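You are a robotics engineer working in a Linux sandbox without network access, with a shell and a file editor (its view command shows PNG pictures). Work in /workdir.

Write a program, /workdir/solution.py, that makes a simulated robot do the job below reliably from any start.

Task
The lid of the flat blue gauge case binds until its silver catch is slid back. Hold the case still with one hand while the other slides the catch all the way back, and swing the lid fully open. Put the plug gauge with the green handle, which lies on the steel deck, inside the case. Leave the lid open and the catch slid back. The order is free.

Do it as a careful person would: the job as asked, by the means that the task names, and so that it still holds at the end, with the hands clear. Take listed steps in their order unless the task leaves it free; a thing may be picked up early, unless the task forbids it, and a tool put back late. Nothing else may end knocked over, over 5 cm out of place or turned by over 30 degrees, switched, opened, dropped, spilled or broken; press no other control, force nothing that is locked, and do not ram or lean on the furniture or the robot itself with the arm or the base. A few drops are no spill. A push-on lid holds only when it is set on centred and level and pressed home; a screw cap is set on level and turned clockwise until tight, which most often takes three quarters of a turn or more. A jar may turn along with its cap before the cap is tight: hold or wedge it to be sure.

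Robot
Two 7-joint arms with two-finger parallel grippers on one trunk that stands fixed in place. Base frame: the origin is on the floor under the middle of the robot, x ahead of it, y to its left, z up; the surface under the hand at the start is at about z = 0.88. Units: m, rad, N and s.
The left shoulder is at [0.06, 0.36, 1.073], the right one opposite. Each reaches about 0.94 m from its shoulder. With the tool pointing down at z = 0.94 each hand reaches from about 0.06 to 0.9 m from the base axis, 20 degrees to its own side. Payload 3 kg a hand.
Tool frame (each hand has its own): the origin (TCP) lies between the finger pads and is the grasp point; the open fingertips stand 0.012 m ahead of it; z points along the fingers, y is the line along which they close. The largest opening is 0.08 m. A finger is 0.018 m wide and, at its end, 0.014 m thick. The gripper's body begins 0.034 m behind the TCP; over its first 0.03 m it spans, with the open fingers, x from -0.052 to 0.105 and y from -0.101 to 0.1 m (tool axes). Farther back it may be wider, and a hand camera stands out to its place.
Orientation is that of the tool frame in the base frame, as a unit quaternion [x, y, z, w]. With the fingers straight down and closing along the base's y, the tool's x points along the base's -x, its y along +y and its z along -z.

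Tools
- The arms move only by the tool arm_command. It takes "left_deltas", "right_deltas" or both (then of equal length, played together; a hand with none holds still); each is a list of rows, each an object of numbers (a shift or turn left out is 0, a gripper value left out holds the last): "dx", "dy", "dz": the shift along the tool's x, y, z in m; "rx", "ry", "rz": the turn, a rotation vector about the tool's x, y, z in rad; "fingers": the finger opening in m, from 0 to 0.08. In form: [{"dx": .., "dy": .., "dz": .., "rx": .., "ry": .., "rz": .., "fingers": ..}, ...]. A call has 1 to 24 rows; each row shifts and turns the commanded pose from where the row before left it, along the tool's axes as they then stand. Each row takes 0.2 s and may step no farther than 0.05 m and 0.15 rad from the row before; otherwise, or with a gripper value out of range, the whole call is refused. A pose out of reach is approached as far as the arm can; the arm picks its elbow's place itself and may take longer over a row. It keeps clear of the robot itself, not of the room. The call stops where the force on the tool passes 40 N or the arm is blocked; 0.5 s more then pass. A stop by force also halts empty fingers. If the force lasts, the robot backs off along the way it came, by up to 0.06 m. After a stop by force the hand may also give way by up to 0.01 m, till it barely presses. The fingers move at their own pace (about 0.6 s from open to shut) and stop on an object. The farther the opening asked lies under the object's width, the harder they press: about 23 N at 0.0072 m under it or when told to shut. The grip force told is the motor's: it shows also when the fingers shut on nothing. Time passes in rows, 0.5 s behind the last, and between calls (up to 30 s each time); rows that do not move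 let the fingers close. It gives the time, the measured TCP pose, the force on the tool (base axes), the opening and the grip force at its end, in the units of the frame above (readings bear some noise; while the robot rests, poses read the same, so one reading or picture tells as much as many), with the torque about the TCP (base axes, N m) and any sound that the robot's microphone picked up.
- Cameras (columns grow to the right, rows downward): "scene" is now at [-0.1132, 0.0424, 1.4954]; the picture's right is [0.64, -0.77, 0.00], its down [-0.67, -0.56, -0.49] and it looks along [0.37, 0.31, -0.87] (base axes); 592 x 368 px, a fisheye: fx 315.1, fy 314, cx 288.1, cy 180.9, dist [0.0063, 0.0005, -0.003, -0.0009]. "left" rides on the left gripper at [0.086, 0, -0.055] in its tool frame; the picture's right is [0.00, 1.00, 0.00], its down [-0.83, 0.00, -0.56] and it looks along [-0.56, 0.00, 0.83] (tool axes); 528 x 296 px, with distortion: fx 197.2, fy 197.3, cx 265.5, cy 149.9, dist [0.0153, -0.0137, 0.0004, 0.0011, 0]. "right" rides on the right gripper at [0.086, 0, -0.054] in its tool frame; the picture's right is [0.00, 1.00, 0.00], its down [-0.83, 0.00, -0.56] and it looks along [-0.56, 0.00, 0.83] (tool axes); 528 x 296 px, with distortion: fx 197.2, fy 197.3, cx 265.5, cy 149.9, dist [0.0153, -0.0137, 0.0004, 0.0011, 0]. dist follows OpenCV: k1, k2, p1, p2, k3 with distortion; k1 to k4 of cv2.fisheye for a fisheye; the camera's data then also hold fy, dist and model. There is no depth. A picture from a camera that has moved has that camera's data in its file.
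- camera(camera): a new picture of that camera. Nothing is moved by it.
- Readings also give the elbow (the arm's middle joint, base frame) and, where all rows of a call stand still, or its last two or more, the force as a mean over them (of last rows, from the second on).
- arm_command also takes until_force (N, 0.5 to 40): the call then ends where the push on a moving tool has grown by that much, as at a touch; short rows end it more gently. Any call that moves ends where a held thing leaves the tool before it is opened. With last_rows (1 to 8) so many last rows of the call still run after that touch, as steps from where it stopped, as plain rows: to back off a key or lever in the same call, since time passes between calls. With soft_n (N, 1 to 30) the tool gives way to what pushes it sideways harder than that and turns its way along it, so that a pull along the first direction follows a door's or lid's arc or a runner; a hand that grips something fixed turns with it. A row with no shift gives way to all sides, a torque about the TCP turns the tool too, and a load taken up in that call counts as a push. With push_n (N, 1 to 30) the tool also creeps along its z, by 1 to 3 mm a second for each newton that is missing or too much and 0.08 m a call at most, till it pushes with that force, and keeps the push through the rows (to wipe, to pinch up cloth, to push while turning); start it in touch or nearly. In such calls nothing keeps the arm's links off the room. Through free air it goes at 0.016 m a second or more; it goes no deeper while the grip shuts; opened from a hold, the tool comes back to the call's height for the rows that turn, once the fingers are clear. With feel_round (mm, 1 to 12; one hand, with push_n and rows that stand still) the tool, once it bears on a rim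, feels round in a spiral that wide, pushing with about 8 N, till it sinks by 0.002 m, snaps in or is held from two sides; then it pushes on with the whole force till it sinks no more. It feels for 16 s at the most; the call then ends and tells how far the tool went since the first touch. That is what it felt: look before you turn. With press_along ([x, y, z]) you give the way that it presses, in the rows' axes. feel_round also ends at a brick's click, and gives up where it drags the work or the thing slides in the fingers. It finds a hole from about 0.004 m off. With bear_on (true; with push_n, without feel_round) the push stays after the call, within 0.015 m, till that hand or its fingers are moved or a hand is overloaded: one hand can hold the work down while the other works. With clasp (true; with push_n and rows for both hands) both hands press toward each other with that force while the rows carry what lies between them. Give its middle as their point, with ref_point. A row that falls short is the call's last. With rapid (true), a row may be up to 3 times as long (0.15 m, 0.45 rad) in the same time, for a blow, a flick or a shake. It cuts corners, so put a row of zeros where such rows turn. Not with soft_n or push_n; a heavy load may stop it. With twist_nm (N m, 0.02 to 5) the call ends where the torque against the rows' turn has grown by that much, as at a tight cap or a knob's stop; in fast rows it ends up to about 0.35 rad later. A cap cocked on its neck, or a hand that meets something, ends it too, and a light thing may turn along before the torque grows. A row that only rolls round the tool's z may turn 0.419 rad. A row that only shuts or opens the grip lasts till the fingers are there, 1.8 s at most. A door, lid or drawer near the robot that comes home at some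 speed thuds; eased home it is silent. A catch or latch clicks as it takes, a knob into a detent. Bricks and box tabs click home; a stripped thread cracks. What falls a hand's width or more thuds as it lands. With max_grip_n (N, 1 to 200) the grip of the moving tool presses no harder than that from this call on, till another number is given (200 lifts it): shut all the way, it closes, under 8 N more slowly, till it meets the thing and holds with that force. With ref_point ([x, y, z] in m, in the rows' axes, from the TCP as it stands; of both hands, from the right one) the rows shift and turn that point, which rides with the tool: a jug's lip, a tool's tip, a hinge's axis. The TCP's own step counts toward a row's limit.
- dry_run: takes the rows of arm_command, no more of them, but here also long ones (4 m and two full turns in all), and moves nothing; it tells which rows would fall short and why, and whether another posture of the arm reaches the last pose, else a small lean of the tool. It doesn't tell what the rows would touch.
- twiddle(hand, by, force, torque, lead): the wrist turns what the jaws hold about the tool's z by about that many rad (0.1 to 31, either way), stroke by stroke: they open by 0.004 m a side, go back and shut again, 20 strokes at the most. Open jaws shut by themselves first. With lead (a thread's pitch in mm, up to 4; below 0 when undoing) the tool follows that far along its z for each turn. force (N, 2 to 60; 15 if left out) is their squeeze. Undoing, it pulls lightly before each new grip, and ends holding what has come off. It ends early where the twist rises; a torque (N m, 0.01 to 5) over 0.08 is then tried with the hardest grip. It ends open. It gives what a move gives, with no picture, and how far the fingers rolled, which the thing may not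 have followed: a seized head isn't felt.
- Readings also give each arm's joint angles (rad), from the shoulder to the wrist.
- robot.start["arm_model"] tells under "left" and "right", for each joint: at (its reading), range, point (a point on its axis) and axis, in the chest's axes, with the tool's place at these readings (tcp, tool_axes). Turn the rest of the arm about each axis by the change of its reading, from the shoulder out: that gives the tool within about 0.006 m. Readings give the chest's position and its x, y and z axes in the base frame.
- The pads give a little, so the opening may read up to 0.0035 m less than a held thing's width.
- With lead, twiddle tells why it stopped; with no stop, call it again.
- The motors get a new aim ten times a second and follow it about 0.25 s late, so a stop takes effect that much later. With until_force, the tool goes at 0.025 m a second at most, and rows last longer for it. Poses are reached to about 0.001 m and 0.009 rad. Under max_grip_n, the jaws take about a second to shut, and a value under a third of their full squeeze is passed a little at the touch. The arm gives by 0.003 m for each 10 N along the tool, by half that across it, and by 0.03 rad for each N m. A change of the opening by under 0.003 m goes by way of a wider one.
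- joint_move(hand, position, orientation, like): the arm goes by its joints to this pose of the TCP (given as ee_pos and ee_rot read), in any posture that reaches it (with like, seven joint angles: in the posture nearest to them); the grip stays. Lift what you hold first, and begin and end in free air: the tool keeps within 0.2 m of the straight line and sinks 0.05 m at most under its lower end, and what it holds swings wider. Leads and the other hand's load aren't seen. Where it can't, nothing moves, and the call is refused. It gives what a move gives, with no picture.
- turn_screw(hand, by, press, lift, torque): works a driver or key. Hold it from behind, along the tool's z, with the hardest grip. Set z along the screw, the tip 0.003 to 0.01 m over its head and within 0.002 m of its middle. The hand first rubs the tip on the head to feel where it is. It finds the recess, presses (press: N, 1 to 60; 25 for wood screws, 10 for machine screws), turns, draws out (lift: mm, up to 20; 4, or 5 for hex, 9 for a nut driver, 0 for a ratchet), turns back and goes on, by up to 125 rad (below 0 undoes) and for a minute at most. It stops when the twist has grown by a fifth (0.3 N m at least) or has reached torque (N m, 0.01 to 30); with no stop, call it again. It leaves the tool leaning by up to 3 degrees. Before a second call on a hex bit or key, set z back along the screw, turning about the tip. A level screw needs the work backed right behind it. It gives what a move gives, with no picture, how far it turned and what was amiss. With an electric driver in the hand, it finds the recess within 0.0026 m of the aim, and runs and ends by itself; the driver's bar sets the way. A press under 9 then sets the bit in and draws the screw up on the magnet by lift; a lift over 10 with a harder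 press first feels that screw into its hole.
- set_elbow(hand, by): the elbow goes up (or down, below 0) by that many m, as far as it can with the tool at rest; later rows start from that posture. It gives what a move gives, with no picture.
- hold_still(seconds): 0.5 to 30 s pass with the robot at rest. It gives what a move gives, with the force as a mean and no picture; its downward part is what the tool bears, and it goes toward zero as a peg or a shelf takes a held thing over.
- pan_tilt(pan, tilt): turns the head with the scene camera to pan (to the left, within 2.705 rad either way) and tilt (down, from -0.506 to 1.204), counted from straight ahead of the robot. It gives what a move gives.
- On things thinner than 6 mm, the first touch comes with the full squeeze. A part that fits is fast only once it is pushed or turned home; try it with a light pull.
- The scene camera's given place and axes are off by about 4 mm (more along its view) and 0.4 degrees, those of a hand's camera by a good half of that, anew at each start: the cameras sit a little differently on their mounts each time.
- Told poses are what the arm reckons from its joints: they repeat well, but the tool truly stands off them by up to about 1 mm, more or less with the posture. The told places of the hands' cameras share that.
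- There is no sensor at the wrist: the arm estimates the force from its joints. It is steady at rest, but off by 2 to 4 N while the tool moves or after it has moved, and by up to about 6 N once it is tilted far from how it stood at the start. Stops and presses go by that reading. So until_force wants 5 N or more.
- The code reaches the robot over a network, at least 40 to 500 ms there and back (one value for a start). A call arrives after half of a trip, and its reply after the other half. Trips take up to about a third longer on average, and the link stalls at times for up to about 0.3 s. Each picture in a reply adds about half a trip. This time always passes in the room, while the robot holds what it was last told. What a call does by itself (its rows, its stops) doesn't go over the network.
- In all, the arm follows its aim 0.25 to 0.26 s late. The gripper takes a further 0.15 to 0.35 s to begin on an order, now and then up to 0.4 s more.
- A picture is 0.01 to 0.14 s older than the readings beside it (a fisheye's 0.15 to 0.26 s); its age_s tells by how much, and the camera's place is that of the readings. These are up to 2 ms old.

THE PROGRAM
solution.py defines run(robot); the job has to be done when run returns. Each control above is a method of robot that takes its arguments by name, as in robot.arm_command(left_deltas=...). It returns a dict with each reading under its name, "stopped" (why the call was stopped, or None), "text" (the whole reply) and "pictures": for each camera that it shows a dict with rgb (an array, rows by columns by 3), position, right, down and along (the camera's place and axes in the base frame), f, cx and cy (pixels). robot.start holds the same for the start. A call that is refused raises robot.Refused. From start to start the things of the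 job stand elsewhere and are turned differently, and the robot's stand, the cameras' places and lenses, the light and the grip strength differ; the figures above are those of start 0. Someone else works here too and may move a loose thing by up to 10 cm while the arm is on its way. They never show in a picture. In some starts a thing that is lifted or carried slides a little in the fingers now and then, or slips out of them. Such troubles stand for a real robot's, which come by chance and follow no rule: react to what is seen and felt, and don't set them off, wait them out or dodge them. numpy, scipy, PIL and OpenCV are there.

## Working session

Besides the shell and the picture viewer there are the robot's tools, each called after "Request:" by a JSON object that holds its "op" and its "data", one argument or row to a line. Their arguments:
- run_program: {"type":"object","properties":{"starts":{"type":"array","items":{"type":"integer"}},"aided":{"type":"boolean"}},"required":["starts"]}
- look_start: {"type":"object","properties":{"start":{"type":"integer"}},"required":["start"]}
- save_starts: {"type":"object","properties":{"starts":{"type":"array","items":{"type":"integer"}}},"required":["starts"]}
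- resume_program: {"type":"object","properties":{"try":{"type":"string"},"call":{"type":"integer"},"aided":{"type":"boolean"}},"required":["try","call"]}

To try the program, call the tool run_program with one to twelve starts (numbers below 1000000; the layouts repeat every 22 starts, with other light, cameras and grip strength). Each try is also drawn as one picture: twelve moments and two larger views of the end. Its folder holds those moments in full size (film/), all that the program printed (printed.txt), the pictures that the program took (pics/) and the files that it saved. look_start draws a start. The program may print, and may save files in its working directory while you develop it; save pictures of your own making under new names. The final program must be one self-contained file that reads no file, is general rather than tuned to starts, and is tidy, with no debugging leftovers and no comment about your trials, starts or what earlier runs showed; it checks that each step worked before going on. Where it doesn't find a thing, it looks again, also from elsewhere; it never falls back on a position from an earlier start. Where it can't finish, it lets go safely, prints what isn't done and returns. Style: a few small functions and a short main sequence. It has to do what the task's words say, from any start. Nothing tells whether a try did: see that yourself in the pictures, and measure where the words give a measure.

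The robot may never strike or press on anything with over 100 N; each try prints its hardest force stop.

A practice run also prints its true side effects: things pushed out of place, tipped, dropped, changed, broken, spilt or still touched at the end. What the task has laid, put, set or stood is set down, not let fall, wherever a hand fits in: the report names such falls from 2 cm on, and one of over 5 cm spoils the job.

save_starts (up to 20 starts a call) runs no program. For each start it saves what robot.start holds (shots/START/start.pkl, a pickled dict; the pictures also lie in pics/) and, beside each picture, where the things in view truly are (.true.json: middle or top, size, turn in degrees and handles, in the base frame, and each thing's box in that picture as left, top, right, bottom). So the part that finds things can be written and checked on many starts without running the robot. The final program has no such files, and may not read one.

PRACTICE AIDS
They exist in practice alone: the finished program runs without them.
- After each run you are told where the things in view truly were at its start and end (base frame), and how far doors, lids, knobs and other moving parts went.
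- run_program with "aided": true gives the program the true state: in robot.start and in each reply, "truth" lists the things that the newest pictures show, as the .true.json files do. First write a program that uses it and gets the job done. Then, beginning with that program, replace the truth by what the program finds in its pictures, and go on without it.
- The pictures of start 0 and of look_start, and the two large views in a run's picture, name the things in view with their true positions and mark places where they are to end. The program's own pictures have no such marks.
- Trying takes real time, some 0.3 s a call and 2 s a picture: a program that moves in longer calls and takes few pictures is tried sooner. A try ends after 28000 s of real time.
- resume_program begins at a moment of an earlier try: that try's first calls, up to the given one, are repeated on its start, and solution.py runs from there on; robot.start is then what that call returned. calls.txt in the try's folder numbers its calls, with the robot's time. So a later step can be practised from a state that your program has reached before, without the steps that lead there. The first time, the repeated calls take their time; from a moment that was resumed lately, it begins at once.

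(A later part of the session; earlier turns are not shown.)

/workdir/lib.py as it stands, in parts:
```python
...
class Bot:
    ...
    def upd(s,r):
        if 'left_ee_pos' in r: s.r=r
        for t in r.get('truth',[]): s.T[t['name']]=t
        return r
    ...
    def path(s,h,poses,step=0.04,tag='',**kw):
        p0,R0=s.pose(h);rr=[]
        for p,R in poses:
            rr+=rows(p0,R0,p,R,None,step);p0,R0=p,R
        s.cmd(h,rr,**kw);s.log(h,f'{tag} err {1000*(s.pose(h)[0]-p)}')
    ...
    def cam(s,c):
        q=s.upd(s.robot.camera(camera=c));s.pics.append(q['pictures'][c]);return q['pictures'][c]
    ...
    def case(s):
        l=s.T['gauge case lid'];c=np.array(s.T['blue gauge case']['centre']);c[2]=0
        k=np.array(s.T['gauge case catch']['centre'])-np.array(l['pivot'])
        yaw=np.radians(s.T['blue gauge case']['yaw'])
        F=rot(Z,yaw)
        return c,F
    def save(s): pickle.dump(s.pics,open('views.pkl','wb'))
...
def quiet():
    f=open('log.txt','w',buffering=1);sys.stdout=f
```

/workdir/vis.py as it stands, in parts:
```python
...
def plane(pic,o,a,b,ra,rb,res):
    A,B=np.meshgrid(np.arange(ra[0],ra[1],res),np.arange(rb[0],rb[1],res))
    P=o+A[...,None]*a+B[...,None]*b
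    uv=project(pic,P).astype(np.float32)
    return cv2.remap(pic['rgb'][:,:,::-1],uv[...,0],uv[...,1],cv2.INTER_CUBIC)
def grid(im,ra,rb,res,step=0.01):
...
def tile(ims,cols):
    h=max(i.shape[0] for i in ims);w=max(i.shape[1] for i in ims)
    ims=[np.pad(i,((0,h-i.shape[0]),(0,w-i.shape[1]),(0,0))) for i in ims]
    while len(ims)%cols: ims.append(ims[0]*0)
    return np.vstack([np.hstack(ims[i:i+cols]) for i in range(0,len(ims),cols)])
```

View /workdir/pics/v.png

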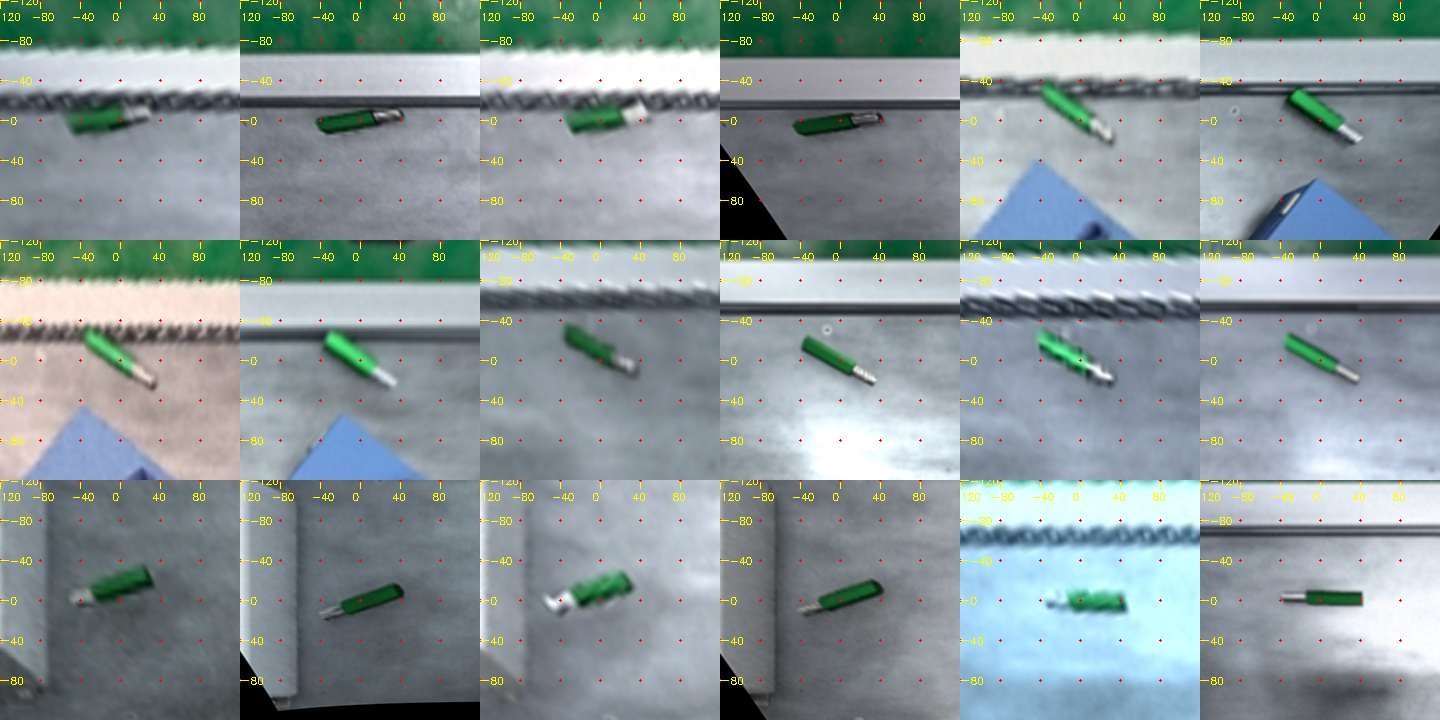

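```bash
cd /workdir; cat > plan0.py <<'EOF'
import numpy as np, pickle, json
from scipy.spatial.transform import Rotation
np.set_printoptions(precision=3,suppress=True,linewidth=170)
UP=np.array([0,0,1.])
def aim(heading,lean=0.,roll=0.):
    return Rotation.from_euler('ZYZ',[heading,lean,roll]).as_matrix()@np.diag([1.,-1,-1])
def at(t,X,Y,z):
    c,s=np.cos(t[2]),np.sin(t[2]);return np.array([t[0]+c*X-s*Y,t[1]+s*X+c*Y,z])
class Arm:
    def __init__(s,start,side):
        m=start['arm_model'][side];o=np.array(start['chest position']);s.side=side;s.sign=1 if side=='left' else -1
        s.q0=np.array(m['at']);s.lim=np.array(m['range']).T;s.pt=np.array(m['point'])+o;s.ax=np.array(m['axis'])
        s.tcp=np.array(m['tcp'])+o;s.R=np.array(m['tool_axes']).T
    def fk(s,q):
        R=np.eye(3);t=np.zeros(3);P=[];A=[]
        for p,a,turn in zip(s.pt,s.ax,Rotation.from_rotvec(s.ax*(q-s.q0)[:,None]).as_matrix()):
            P.append(R@p+t);A.append(R@a);R=R@turn;t=P[-1]-R@p
        p=R@s.tcp+t;P=np.array(P);A=np.array(A)
        return p,R@s.R,np.vstack([np.cross(A,p-P).T,A.T]),P
    def solve(s,q,pose,it=25):
        for i in range(it):
            p,R,J,_=s.fk(q)
            e=np.r_[pose[0]-p,Rotation.from_matrix(pose[1]@R.T).as_rotvec()]
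            if np.abs(e).max()<5e-4: return q
            dq=J.T@np.linalg.solve(J@J.T+1e-4*np.eye(6),e)
            q=q+dq*min(1,0.4/np.abs(dq).max())
    def seed(s,pose):
        d=pose[0]-s.pt[0];h=np.arctan2(d[1],d[0]);x=np.arctan2(pose[1][1,0],pose[1][0,0])
        q7=(s.sign*(x-h-np.pi)+3.93)%(2*np.pi)-3.93
        return np.array([-s.sign*h,0.3,0,1.8,0,1.5,q7])
    def margin(s,q):
        return min((q-s.lim[0]).min(),(s.lim[1]-q).min(),q[5]-0.1,q[3]-0.45)
    def plan(s,path,swings=(0,)):
        q0=s.solve(s.seed(path[0]),path[0]);best=(-1,None,None)
        if q0 is None: return best
        n=np.linalg.svd(s.fk(q0)[2])[2][-1]
        for w in swings:
            q=q0+w*n;Q=[]
            for pose in path:
                q=s.solve(q,pose)
                if q is None: break
                Q.append(q)
            else:
                m=min(0.6,min(map(s.margin,Q)))-0.1*abs(w)
                if m>best[0]: best=(m,Q[0],Q)
        return best
def layouts():
    out=[]
    for s in range(22):
        T={}
        for c in ['scene','left','right']:
            for t in json.load(open(f'shots/{s}/pics/000_{c}.true.json'))['things']: T.setdefault(t['name'],t)
        c=T['blue gauge case'];g=T['green plug gauge']
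        out.append((np.r_[c['centre'][:2],np.radians(c['yaw'])],np.r_[g['centre'][:2],np.radians(g['yaw']+90)]))
    return out
def lid_path(case,roll,tau=0.56):
    R=aim(case[2],tau,roll);out=np.array([*(np.cos(tau)*np.array([np.cos(case[2]),np.sin(case[2])])),-np.sin(tau)])
    P=[]
    for a in (0,30,60,90,110):
        X=np.interp(a,[0,30,58,75],[0.0642,0.0611,0.06,0.05])+0.065;z=np.interp(a,[0,30,58],[0.9034,0.9068,0.908])-0.908
        c,s=np.cos(np.radians(a)),np.sin(np.radians(a))
        P.append((at(case,-0.065+c*X-s*z,0.003,0.908+s*X+c*z)-0.035*out-0.012*R[:,2],R))
    return [(P[0][0]+0.1*UP,R)]+P
def segd(A,B):
    t=np.linspace(0,1,12)[:,None]
    a=np.vstack([A[i]+t*(A[i+1]-A[i]) for i in range(len(A)-1)]);b=np.vstack([B[i]+t*(B[i+1]-B[i]) for i in range(len(B)-1)])
    return np.linalg.norm(a[:,None]-b,axis=2).min()
if __name__=='__main__':
    st=pickle.load(open('shots/20/start.pkl','rb'));L,R=Arm(st,'left'),Arm(st,'right')
    for i,(c,g) in enumerate(layouts()):
        print(i,c[:2],round(np.degrees(c[2])),'lid',np.array([a.plan(lid_path(c,r))[0] for a in (L,R) for r in (np.pi/2,-np.pi/2)]),np.array([a.plan(lid_path(c,r),(0,.4,-.4,.8,-.8))[0] for a in (L,R) for r in (np.pi/2,-np.pi/2)]),end=' ')
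        for ca,ho in ((L,R),(R,L)):
            Rc=aim(c[2],0.26);pc=at(c,0.072,0,0.934)
            m,_,Q=ca.plan([(pc+0.1*UP,Rc),(pc,Rc),(at(c,0.072,-0.025,0.934),Rc)])
            Rh=aim(c[2]+np.pi,0.35);ph=at(c,-0.035,0,0.931)
            m2,_,Q2=ho.plan([(ph+0.1*UP,Rh),(ph,Rh)])
            d=segd(ca.fk(Q[1])[3][[3,4,6]],ho.fk(Q2[1])[3][[3,4,6]]) if Q and Q2 else -1
            print('| catch',ca.side[0],np.array([m,m2,d]),end=' ')
        print()
EOF
time python3 plan0.py
```

```text
0 [0.465 0.109] -106 lid [0.6   0.6   0.127 0.126] [0.6  0.6  0.15 0.15] | catch l [-0.204  0.152  0.034] | catch r [0.312 0.537 0.167] 
1 [ 0.522 -0.135] 8 lid [ 0.351 -0.322  0.228  0.6  ] [ 0.351 -0.215  0.228  0.6  ] | catch l [0.573 0.12  0.163] | catch r [0.6   0.575 0.155] 
2 [ 0.495 -0.184] -165 lid [ 0.305  0.6   -0.317 -0.317] [ 0.361  0.6   -0.317 -0.317] | catch l [0.563 0.587 0.143] | catch r [0.156 0.6   0.166] 
3 [ 0.46  -0.063] 101 lid [0.221 0.221 0.6   0.6  ] [0.221 0.221 0.6   0.6  ] | catch l [0.348 0.513 0.167] | catch r [-0.285  0.061  0.028] 
4 [ 0.547 -0.09 ] 143 lid [-0.11  -0.11   0.6    0.448] [-0.11  -0.107  0.6    0.448] | catch l [0.303 0.6   0.165] | catch r [0.439 0.351 0.107] 
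5 [ 0.488 -0.029] 113 lid [0.121 0.121 0.6   0.6  ] [0.121 0.121 0.6   0.6  ] | catch l [0.297 0.6   0.167] | catch r [-0.119  0.167  0.046] 
6 [ 0.543 -0.186] 121 lid [0.006 0.006 0.6   0.6  ] [0.023 0.023 0.6   0.6  ] | catch l [0.408 0.6   0.166] | catch r [ 0.209 -1.    -1.   ] 
7 [ 0.595 -0.098] -179 lid [-0.96   0.38   0.126 -1.   ] [-0.784  0.448  0.134 -0.993] | catch l [0.505 0.6   0.158] | catch r [ 0.313 -1.    -1.   ] 
8 [0.433 0.2  ] -129 lid [ 0.356  0.357 -0.104 -0.103] [ 0.356  0.357 -0.104 -0.103] | catch l [0.22  0.077 0.096] | catch r [0.32  0.496 0.165] 
9 [ 0.46  -0.189] 114 lid [-0.041 -0.042  0.543  0.543] [-0.009 -0.009  0.543  0.543] | catch l [0.343 0.504 0.167] | catch r [ 0.011 -1.    -1.   ] 
10 [ 0.475 -0.029] 35 lid [ 0.6   -0.221  0.446  0.6  ] [ 0.6   -0.153  0.446  0.6  ] | catch l [0.6   0.065 0.166] | catch r [0.513 0.216 0.118] 
11 [ 0.518 -0.03 ] 108 lid [0.212 0.211 0.6   0.6  ] [0.221 0.221 0.6   0.6  ] | catch l [0.358 0.6   0.167] | catch r [-0.142  0.065  0.03 ] 
12 [ 0.436 -0.38 ] 135 lid [-1.    -1.     0.008  0.008] [-1.    -1.     0.008  0.008] | catch l [0.598 0.547 0.159] | catch r [ 0.013 -1.    -1.   ] 
13 [ 0.461 -0.099] -2 lid [ 0.6   -0.218 -0.015  0.6  ] [ 0.6   -0.213 -0.011  0.6  ] | catch l [0.6   0.236 0.161] | catch r [0.6   0.429 0.158] 
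14 [ 0.446 -0.189] 84 lid [0.351 0.351 0.51  0.511] [0.404 0.373 0.51  0.511] | catch l [0.493 0.29  0.167] | catch r [-0.381 -0.11   0.025] 
15 [ 0.515 -0.317] -154 lid [-1.   -1.   -0.21 -0.21] [-1.   -1.   -0.04 -0.04] | catch l [-1.     0.248 -1.   ] | catch r [ 0.118 -1.    -1.   ] 
16 [ 0.479 -0.051] 23 lid [ 0.6   -0.304  0.296  0.6  ] [ 0.6   -0.212  0.296  0.6  ] | catch l [0.6   0.097 0.165] | catch r [0.6   0.385 0.142] 
17 [ 0.455 -0.123] -158 lid [ 0.482  0.6   -0.314 -0.313] [ 0.508  0.6   -0.314 -0.313] | catch l [0.389 0.6   0.139] | catch r [0.132 0.6   0.166] 
18 [ 0.451 -0.104] 83 lid [0.418 0.327 0.6   0.6  ] [0.434 0.331 0.6   0.6  ] | catch l [0.473 0.367 0.167] | catch r [-0.122 -0.15   0.016] 
19 [ 0.415 -0.223] -4 lid [ 0.231 -0.315  0.136  0.418] [ 0.231 -0.21   0.199  0.418] | catch l [ 0.509 -0.011  0.163] | catch r [0.6   0.579 0.156] 
20 [ 0.444 -0.129] 178 lid [ 0.129  0.462  0.082 -1.   ] [ 0.184  0.493  0.163 -0.69 ] | catch l [0.478 0.6   0.158] | catch r [0.179 0.6   0.162] 
21 [ 0.535 -0.328] 82 lid [-1.  -1.   0.6  0.6] [-1.  -1.   0.6  0.6] | catch l [0.6   0.559 0.167] | catch r [-0.129 -1.    -1.   ] 
real	0m4.284s
user	0m3.534s
sys	0m0.088s
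```

```bash
cd /workdir; cat > plan1.py <<'EOF'
from plan0 import *
st=pickle.load(open('shots/20/start.pkl','rb'));L,R=Arm(st,'left'),Arm(st,'right')
LAY=layouts()
def dense(path,step=0.02):
    out=[path[0]]
    for (p0,R0),(p1,R1) in zip(path,path[1:]):
        n=int(np.ceil(np.linalg.norm(p1-p0)/step))
        out+=[(p0+(p1-p0)*k/n,R1) for k in range(1,n+1)]
    return out
for i in (15,12):
    c=LAY[i][0]
    for r in (np.pi/2,-np.pi/2):
        path=dense(lid_path(c,r))
        for q3,q5 in ((0,0),(0.6,0),(-0.6,0),(0,1.5),(0,-1.5)):
            q=R.seed(path[0]);q[2]=q3;q[0]-=q3;q[4]=q5;q[5]=0.5;q[6]+=q5*0;Q=[]
            for pose in path:
                q=R.solve(q,pose,60)
                if q is None: break
                Q.append(q)
            if q is None: print(i,r,q3,q5,'fail',len(Q));continue
            Q=np.array(Q)
            print(i,round(r,1),q3,q5,'lim',round(min((Q-R.lim[0]).min(),(R.lim[1]-Q).min()),2),'step',np.abs(np.diff(Q,axis=0)).max().round(2),Q[0].round(2),Q[5].round(2),Q[-1].round(2),R.fk(Q[5])[3][3].round(2))
print()
for i,(c,g) in enumerate(LAY):
    print(i,round(np.degrees(c[2])),end=' ')
    for ca,ho in ((L,R),(R,L)):
        Rc=aim(c[2],0.26);pc=at(c,0.072,0,0.934)
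        m,_,Q=ca.plan([(pc+0.1*UP,Rc),(pc,Rc),(at(c,0.072,-0.025,0.934),Rc)])
        print('| catch',ca.side[0],round(m,2),end=' ')
        for d in (0,1,-1):
            Rh=aim(c[2]+np.pi+d,0.3+0.15*abs(d),-d);ph=at(c,-0.035,-0.05*d,0.931)
            m2,_,Q2=ho.plan([(ph+0.1*UP,Rh),(ph,Rh)])
            dd=segd(ca.fk(Q[1])[3][[3,4,6]],ho.fk(Q2[1])[3][[3,4,6]]) if Q and Q2 else -1
            print(np.array([m2,dd]).round(2),end=' ')
    print()
EOF
time python3 plan1.py
```

```text
15 1.6 0 0 lim 0.17 step 0.3 [ 0.08 -0.51  0.    2.85  0.64  0.33 -2.51] [ 0.68 -0.2  -0.48  2.77  1.44  0.05 -3.27] [ 0.18 -0.04  0.01  2.38  0.5   0.29 -2.28] [ 0.09 -0.38  1.4 ]
15 1.6 0.6 0 lim 0.23 step 0.14 [-0.52 -0.59  0.6   2.79  1.12  0.58 -2.83] [-0.46 -0.21  0.64  2.76  1.57  0.26 -3.31] [-0.74 -0.06  0.93  2.37  0.62  0.32 -2.36] [ 0.08 -0.31  1.4 ]
15 1.6 -0.6 0 lim 0.1 step 0.18 [ 0.57 -0.61 -0.66  2.88 -0.29  0.27 -1.86] [ 1.   -0.33 -1.12  2.94 -0.18 -0.12 -2.01] [ 1.25 -0.09 -1.08  2.39  0.29  0.26 -2.13] [ 0.09 -0.46  1.38]
15 1.6 0 1.5 lim 0.18 step 0.26 [ 0.   -0.51  0.08  2.84  0.72  0.36 -2.57] [ 0.45 -0.18 -0.25  2.76  1.48  0.1  -3.29] [ 0.07 -0.04  0.12  2.38  0.51  0.3  -2.29] [ 0.09 -0.37  1.4 ]
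15 1.6 0 -1.5 lim 0.11 step 0.25 [ 0.35 -0.54 -0.34  2.88  0.22  0.27 -2.21] [ 1.05 -0.34 -1.01  2.92  0.44 -0.12 -2.48] [ 0.56 -0.04 -0.38  2.38  0.46  0.29 -2.26] [ 0.09 -0.45  1.39]
15 -1.6 0 0 lim 0.17 step 0.3 [ 0.08 -0.51  0.    2.85  0.64  0.33  0.63] [ 0.68 -0.2  -0.48  2.77  1.44  0.05 -0.13] [ 0.18 -0.04  0.01  2.38  0.5   0.29  0.86] [ 0.09 -0.38  1.4 ]
15 -1.6 0.6 0 lim 0.23 step 0.14 [-0.52 -0.59  0.6   2.79  1.12  0.58  0.31] [-0.46 -0.21  0.64  2.76  1.57  0.26 -0.17] [-0.74 -0.06  0.93  2.37  0.62  0.32  0.78] [ 0.08 -0.31  1.4 ]
15 -1.6 -0.6 0 lim 0.1 step 0.18 [ 0.57 -0.61 -0.66  2.88 -0.29  0.27  1.28] [ 1.   -0.33 -1.12  2.94 -0.18 -0.12  1.13] [ 1.25 -0.09 -1.08  2.39  0.29  0.26  1.01] [ 0.09 -0.46  1.38]
15 -1.6 0 1.5 lim 0.18 step 0.26 [ 0.   -0.51  0.08  2.84  0.72  0.36  0.57] [ 0.45 -0.18 -0.25  2.76  1.48  0.1  -0.15] [ 0.07 -0.04  0.12  2.38  0.51  0.3   0.85] [ 0.09 -0.37  1.4 ]
15 -1.6 0 -1.5 lim 0.11 step 0.25 [ 0.35 -0.54 -0.34  2.88  0.22  0.27  0.93] [ 1.05 -0.34 -1.    2.92  0.44 -0.12  0.66] [ 0.56 -0.04 -0.38  2.38  0.46  0.29  0.89] [ 0.09 -0.45  1.39]
12 1.6 0 0 lim 0.02 step 0.12 [ 0.14 -0.77  0.02  2.96 -0.69  0.72 -0.16] [-0.12 -0.45  0.18  3.   -1.06  0.38  0.23] [-0.05 -0.33 -0.17  2.63 -0.81  0.48 -0.35] [-0.   -0.34  1.39]
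12 1.6 0.6 0 lim -0.05 step 0.09 [-0.37 -0.91  0.66  3.    0.11  0.58 -0.71] [-0.6  -0.63  0.97  3.09  0.07  0.18 -0.52] [-0.88 -0.43  0.7   2.68 -0.13  0.33 -0.83] [-0.02 -0.22  1.36]
12 1.6 -0.6 0 lim 0.07 step 0.08 [ 0.67 -0.85 -0.49  2.91 -1.07  1.01  0.1 ] [ 0.65 -0.52 -0.61  2.96 -1.38  0.7   0.41] [ 0.68 -0.49 -0.86  2.58 -1.16  0.73 -0.14] [ 0.01 -0.46  1.38]
12 1.6 0 1.5 lim -0.03 step 0.13 [-0.14 -0.81  0.33  2.99 -0.35  0.61 -0.39] [-0.49 -0.55  0.65  3.06 -0.58  0.22 -0.1 ] [-0.46 -0.34  0.24  2.65 -0.57  0.4  -0.52] [-0.01 -0.26  1.38]
12 1.6 0 -1.5 lim 0.03 step 0.12 [ 0.17 -0.77 -0.01  2.96 -0.72  0.73 -0.14] [-0.07 -0.44  0.13  3.   -1.09  0.4   0.25] [-0.01 -0.33 -0.21  2.62 -0.83  0.49 -0.34] [-0.   -0.35  1.39]
12 -1.6 0 0 lim 0.02 step 0.12 [ 0.14 -0.77  0.02  2.96 -0.69  0.72 -3.3 ] [-0.12 -0.45  0.18  3.   -1.06  0.38 -2.91] [-0.05 -0.33 -0.17  2.63 -0.81  0.48 -3.5 ] [-0.   -0.34  1.39]
12 -1.6 0.6 0 lim -0.34 step 0.09 [-0.37 -0.91  0.66  3.    0.11  0.58 -3.85] [-0.6  -0.63  0.97  3.09  0.07  0.18 -3.66] [-0.88 -0.43  0.7   2.68 -0.13  0.34 -3.97] [-0.02 -0.22  1.36]
12 -1.6 -0.6 0 lim 0.07 step 0.08 [ 0.67 -0.84 -0.49  2.91 -1.07  1.01 -3.04] [ 0.65 -0.52 -0.61  2.96 -1.38  0.7  -2.73] [ 0.68 -0.49 -0.86  2.58 -1.16  0.73 -3.28] [ 0.01 -0.46  1.38]
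12 -1.6 0 1.5 lim -0.03 step 0.13 [-0.14 -0.81  0.33  2.99 -0.35  0.61 -3.53] [-0.49 -0.55  0.65  3.06 -0.58  0.22 -3.24] [-0.46 -0.34  0.24  2.65 -0.57  0.4  -3.66] [-0.01 -0.26  1.38]
12 -1.6 0 -1.5 lim 0.03 step 0.12 [ 0.17 -0.77 -0.01  2.96 -0.72  0.73 -3.28] [-0.07 -0.44  0.13  3.   -1.09  0.4  -2.89] [-0.01 -0.33 -0.21  2.62 -0.83  0.49 -3.48] [-0.   -0.35  1.39]

0 -106 | catch l -0.2 [0.15 0.04] [0.44 0.04] [-0.07  0.09] | catch r 0.31 [0.53 0.16] [-0.05  0.18] [0.6  0.18] 
1 8 | catch l 0.57 [0.18 0.16] [0.28 0.18] [0.6  0.15] | catch r 0.6 [0.59 0.15] [0.6  0.09] [0.03 0.17] 
2 -165 | catch l 0.56 [0.59 0.14] [0.6  0.09] [0.17 0.17] | catch r 0.16 [0.6  0.16] [0.6  0.18] [-1 -1] 
3 101 | catch l 0.35 [0.51 0.16] [0.6  0.18] [-0.12  0.18] | catch r -0.28 [0.05 0.02] [-0.19  0.07] [0.38 0.05] 
4 143 | catch l 0.3 [0.6  0.16] [0.6  0.17] [0.51 0.18] | catch r 0.44 [0.5  0.11] [0.33 0.17] [0.41 0.04] 
5 113 | catch l 0.3 [0.6  0.16] [0.6  0.18] [0.04 0.18] | catch r -0.12 [0.16 0.05] [-0.1  0.1] [0.48 0.02] 
6 121 | catch l 0.41 [0.6  0.16] [0.6  0.18] [0.34 0.18] | catch r 0.21 [-1 -1] [-1 -1] [-1 -1] 
7 -179 | catch l 0.51 [0.6  0.15] [0.6  0.11] [0.47 0.17] | catch r 0.31 [0.23 0.16] [0.6  0.18] [-1 -1] 
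8 -129 | catch l 0.22 [0.37 0.1 ] [0.27 0.02] [0.34 0.17] | catch r 0.32 [0.48 0.16] [0.14 0.18] [0.6  0.18] 
9 114 | catch l 0.34 [0.49 0.16] [0.6  0.18] [0.13 0.18] | catch r 0.01 [0.3  0.05] [-1 -1] [0.53 0.02] 
10 35 | catch l 0.6 [0.14 0.16] [0.46 0.18] [0.54 0.17] | catch r 0.51 [0.28 0.12] [0.46 0.05] [-0.08  0.17] 
11 108 | catch l 0.36 [0.6  0.16] [0.6  0.18] [0.03 0.18] | catch r -0.14 [0.06 0.03] [-0.17  0.08] [0.38 0.03] 
12 135 | catch l 0.6 [0.52 0.15] [0.6  0.17] [0.31 0.17] | catch r 0.01 [-1 -1] [-1 -1] [-1 -1] 
13 -2 | catch l 0.6 [0.27 0.16] [0.01 0.18] [0.6  0.12] | catch r 0.6 [0.45 0.15] [0.6  0.11] [0.   0.18] 
14 84 | catch l 0.49 [0.29 0.16] [0.6  0.18] [-0.13  0.18] | catch r -0.38 [-0.11  0.02] [-1 -1] [0.19 0.08] 
15 -154 | catch l -1 [ 0.24 -1.  ] [ 0.6 -1. ] [-0.11 -1.  ] | catch r 0.12 [-1 -1] [0.57 0.18] [-1 -1] 
16 23 | catch l 0.6 [0.16 0.16] [0.34 0.18] [0.6  0.17] | catch r 0.6 [0.45 0.14] [0.59 0.07] [-0.01  0.17] 
17 -158 | catch l 0.39 [0.6  0.13] [0.6  0.09] [0.18 0.17] | catch r 0.13 [0.6  0.16] [0.46 0.18] [0.28 0.18] 
18 83 | catch l 0.47 [0.38 0.16] [0.6  0.18] [-0.13  0.18] | catch r -0.12 [-0.16  0.02] [-0.21  0.03] [0.18 0.09] 
19 -4 | catch l 0.51 [0.01 0.16] [-0.08  0.18] [0.32 0.14] | catch r 0.6 [0.6  0.15] [0.6  0.11] [0.04 0.17] 
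20 178 | catch l 0.48 [0.6  0.15] [0.6  0.14] [0.41 0.17] | catch r 0.18 [0.6  0.16] [0.6  0.18] [0.21 0.14] 
21 82 | catch l 0.6 [0.55 0.16] [0.6  0.18] [-0.    0.18] | catch r -0.13 [-1 -1] [-1 -1] [-1 -1] 
real	0m1.529s
user	0m1.447s
sys	0m0.057s
```

```bash
cd /workdir; python3 - <<'EOF'
import sys; sys.path.insert(0,'/workdir')
from lib import *;from vis import *
ims=[]
for s in (0,4,5,12,13,16,22,33,35,38):
    d=pickle.load(open(f'shots/{s}/start.pkl','rb'))
    ra,rb=(-0.9,0.7),(-0.9,-0.2)
    ims.append(grid(plane(d['pictures']['scene'],np.array([0,0,0.885]),np.array([0,-1.,0]),np.array([-1.,0,0]),ra,rb,0.0025),ra,rb,0.0025,0.1))
cv2.imwrite('pics/v.png',tile(ims,2))
EOF
```

```text
(no output)
```

View /workdir/pics/v.png

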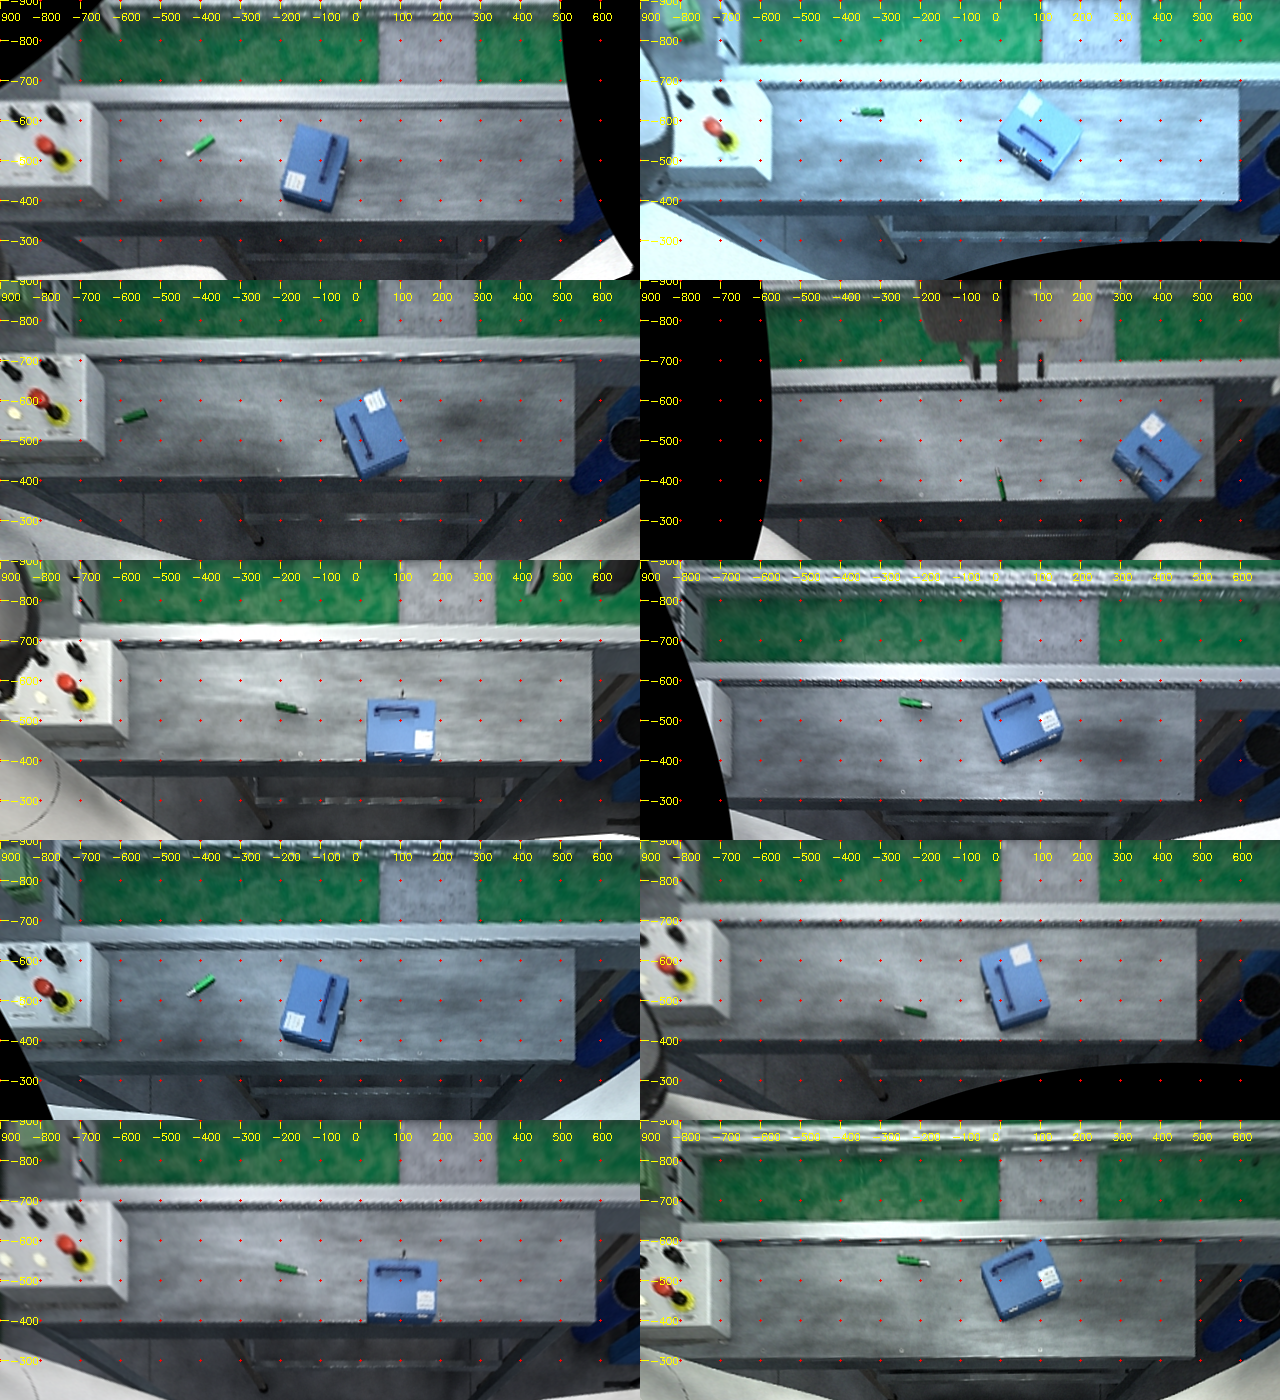

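```bash
cd /workdir; cat > solution.py <<'EOF'
import sys; sys.path.insert(0,'/workdir')
from lib import *
from plan0 import Arm,aim
def run(robot):
    quiet();b=Bot(robot)
    for h,s in(('left',1),('right',-1)):
        a=Arm(robot.start,h);pose=(np.array([0.27,s*0.56,1.22]),aim(np.pi+s*0.7))
        m,q,_=a.plan([pose]);print(m,q)
        r=b.upd(robot.joint_move(hand=h,position=pose[0].tolist(),orientation=Rot.from_matrix(pose[1]).as_quat().tolist(),like=q.tolist()))
        print(r['text'])
    for pan,tilt in((0.1,0.85),(-1.1,0.6),(1.1,0.6),(0,0.3)):
        robot.pan_tilt(pan=pan,tilt=tilt);b.cam('scene')
    b.cam('left');b.cam('right')
    b.save()
EOF
cat sh.py
```

```text
import sys,glob,pickle,cv2
from vis import tile
d=sorted(glob.glob('runs/*'))[-1] if len(sys.argv)<2 or sys.argv[1]=='-' else glob.glob('runs/%03d*'%int(sys.argv[1]))[0]
P=pickle.load(open(d+'/views.pkl','rb'))
idx=eval(sys.argv[2]) if len(sys.argv)>2 else range(len(P))
ims=[]
for i in idx:
    im=P[i]['rgb'][:,:,::-1].copy();cv2.putText(im,str(i),(5,20),0,0.7,(0,255,255),2);ims.append(im)
cv2.imwrite('pics/v.png',tile(ims,int(sys.argv[3]) if len(sys.argv)>3 else 3))
```

Request:
{"op": "run_program", "data": {
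  "starts": [16],
  "aided": true
}}

```text
start 16: the program ran to its end; ended at 16 s after 12 calls; force stops 0; side effects: none; picture: runs/014_start16/film.png
truly, at the start (base frame, m): blue gauge case middle [0.479, -0.051, 0.894], turned 23.0 degrees; gauge case catch middle [0.543, -0.023, 0.905], slid to 0.0 (shut 0.0, open 0.022); gauge case lid middle [0.48, -0.05, 0.913], turned to -0.0 degrees (shut 0.0, open 105.0); green plug gauge middle [0.537, 0.216, 0.887], turned 172.0 degrees; empty graphite tray middle [0.718, -0.12, 0.883], turned -180.0 degrees
truly, at the end (base frame, m): blue gauge case middle [0.479, -0.051, 0.894], turned 23.0 degrees; gauge case lid middle [0.48, -0.05, 0.913], turned to -0.0 degrees (shut 0.0, open 105.0); green plug gauge middle [0.537, 0.216, 0.887], turned 172.0 degrees; belt emergency stop middle [0.405, 0.74, 0.961], slid to 0.0 (shut 0.0, open 0.008); belt speed dial middle [0.495, 0.74, 0.946], turned to 0.0 degrees (shut -90.0, open 90.0)
truly, parts that move: gauge case catch slides from 0 (shut) to 22 (open) mm: 0 at the start, 0 to 0 on the way, 0 at the end; gauge case lid turns from 0 (shut) to 105 (open) degrees: -0 at the start, -0 to -0 on the way, -0 at the end; belt emergency stop slides from 0 (shut) to 8 (open) mm: 0 at the start, 0 to 0 on the way, 0 at the end; belt speed dial turns from -90 (shut) to 90 (open) degrees: 0 at the start, 0 to 0 on the way, 0 at the end
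```

```bash
cd /workdir; cat runs/014_start16/log.txt; python3 sh.py - "range(6)" 2
```

```text
0.6 [-0.76  -0.846  0.     2.417 -0.     1.57  -0.061]
time_s: 2.5
left_ee_pos: [0.2698, 0.5607, 1.2202]
left_ee_rot: [-0.342, 0.94, -0.001, 0.001]
left_force: [1.4, 1.1, -0.6]
left_moment: [-0.07, 0.2, 0.15]
left_gripper_width: 0.0799
left_grasp_force: 0.1
left_joint angles: [-0.737, -0.846, -0.017, 2.416, -0.01, 1.571, -0.051]
left_elbow: [-0.076, 0.2389, 1.344]
right_ee_pos: [0.5226, -0.2518, 1.1895]
right_ee_rot: [0.001, 1.0, -0.001, 0.0]
right_force: [0.6, -0.8, -0.5]
right_moment: [-0.04, 0.02, -0.09]
right_gripper_width: 0.0799
right_grasp_force: 0.1
right_joint angles: [0.099, -0.274, 0.115, 2.061, 0.031, 1.353, 0.204]
right_elbow: [0.0532, -0.3511, 1.399]
chest position: [-0.0002, 0.0, 1.073]
chest axes: [[1.0, 0.0001, -0.0001], [-0.0001, 1.0, 0.0], [0.0001, 0.0, 1.0]]
head pan, tilt: [-0.314, 0.89]
0.6 [-0.76  -0.846 -0.     2.417  0.     1.57  -0.061]
time_s: 4.9
left_ee_pos: [0.2701, 0.5597, 1.2203]
left_ee_rot: [-0.341, 0.94, 0.001, 0.001]
left_force: [0.0, 1.6, -0.9]
left_moment: [-0.15, 0.18, 0.13]
left_gripper_width: 0.0799
left_grasp_force: 0.1
left_joint angles: [-0.735, -0.848, -0.016, 2.417, -0.01, 1.571, -0.049]
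left_elbow: [-0.076, 0.2389, 1.344]
right_ee_pos: [0.2693, -0.5605, 1.22]
right_ee_rot: [0.344, 0.939, 0.002, -0.001]
right_force: [0.9, 0.6, -1.7]
right_moment: [-0.14, 0.12, -0.07]
right_gripper_width: 0.0799
right_grasp_force: 0.0
right_joint angles: [-0.74, -0.843, -0.016, 2.414, -0.009, 1.576, -0.047]
right_elbow: [-0.0749, -0.2391, 1.3452]
chest position: [-0.0002, 0.0, 1.073]
chest axes: [[1.0, -0.0001, 0.0], [0.0001, 1.0, 0.0], [0.0, 0.0, 1.0]]
head pan, tilt: [-0.314, 0.89]
```

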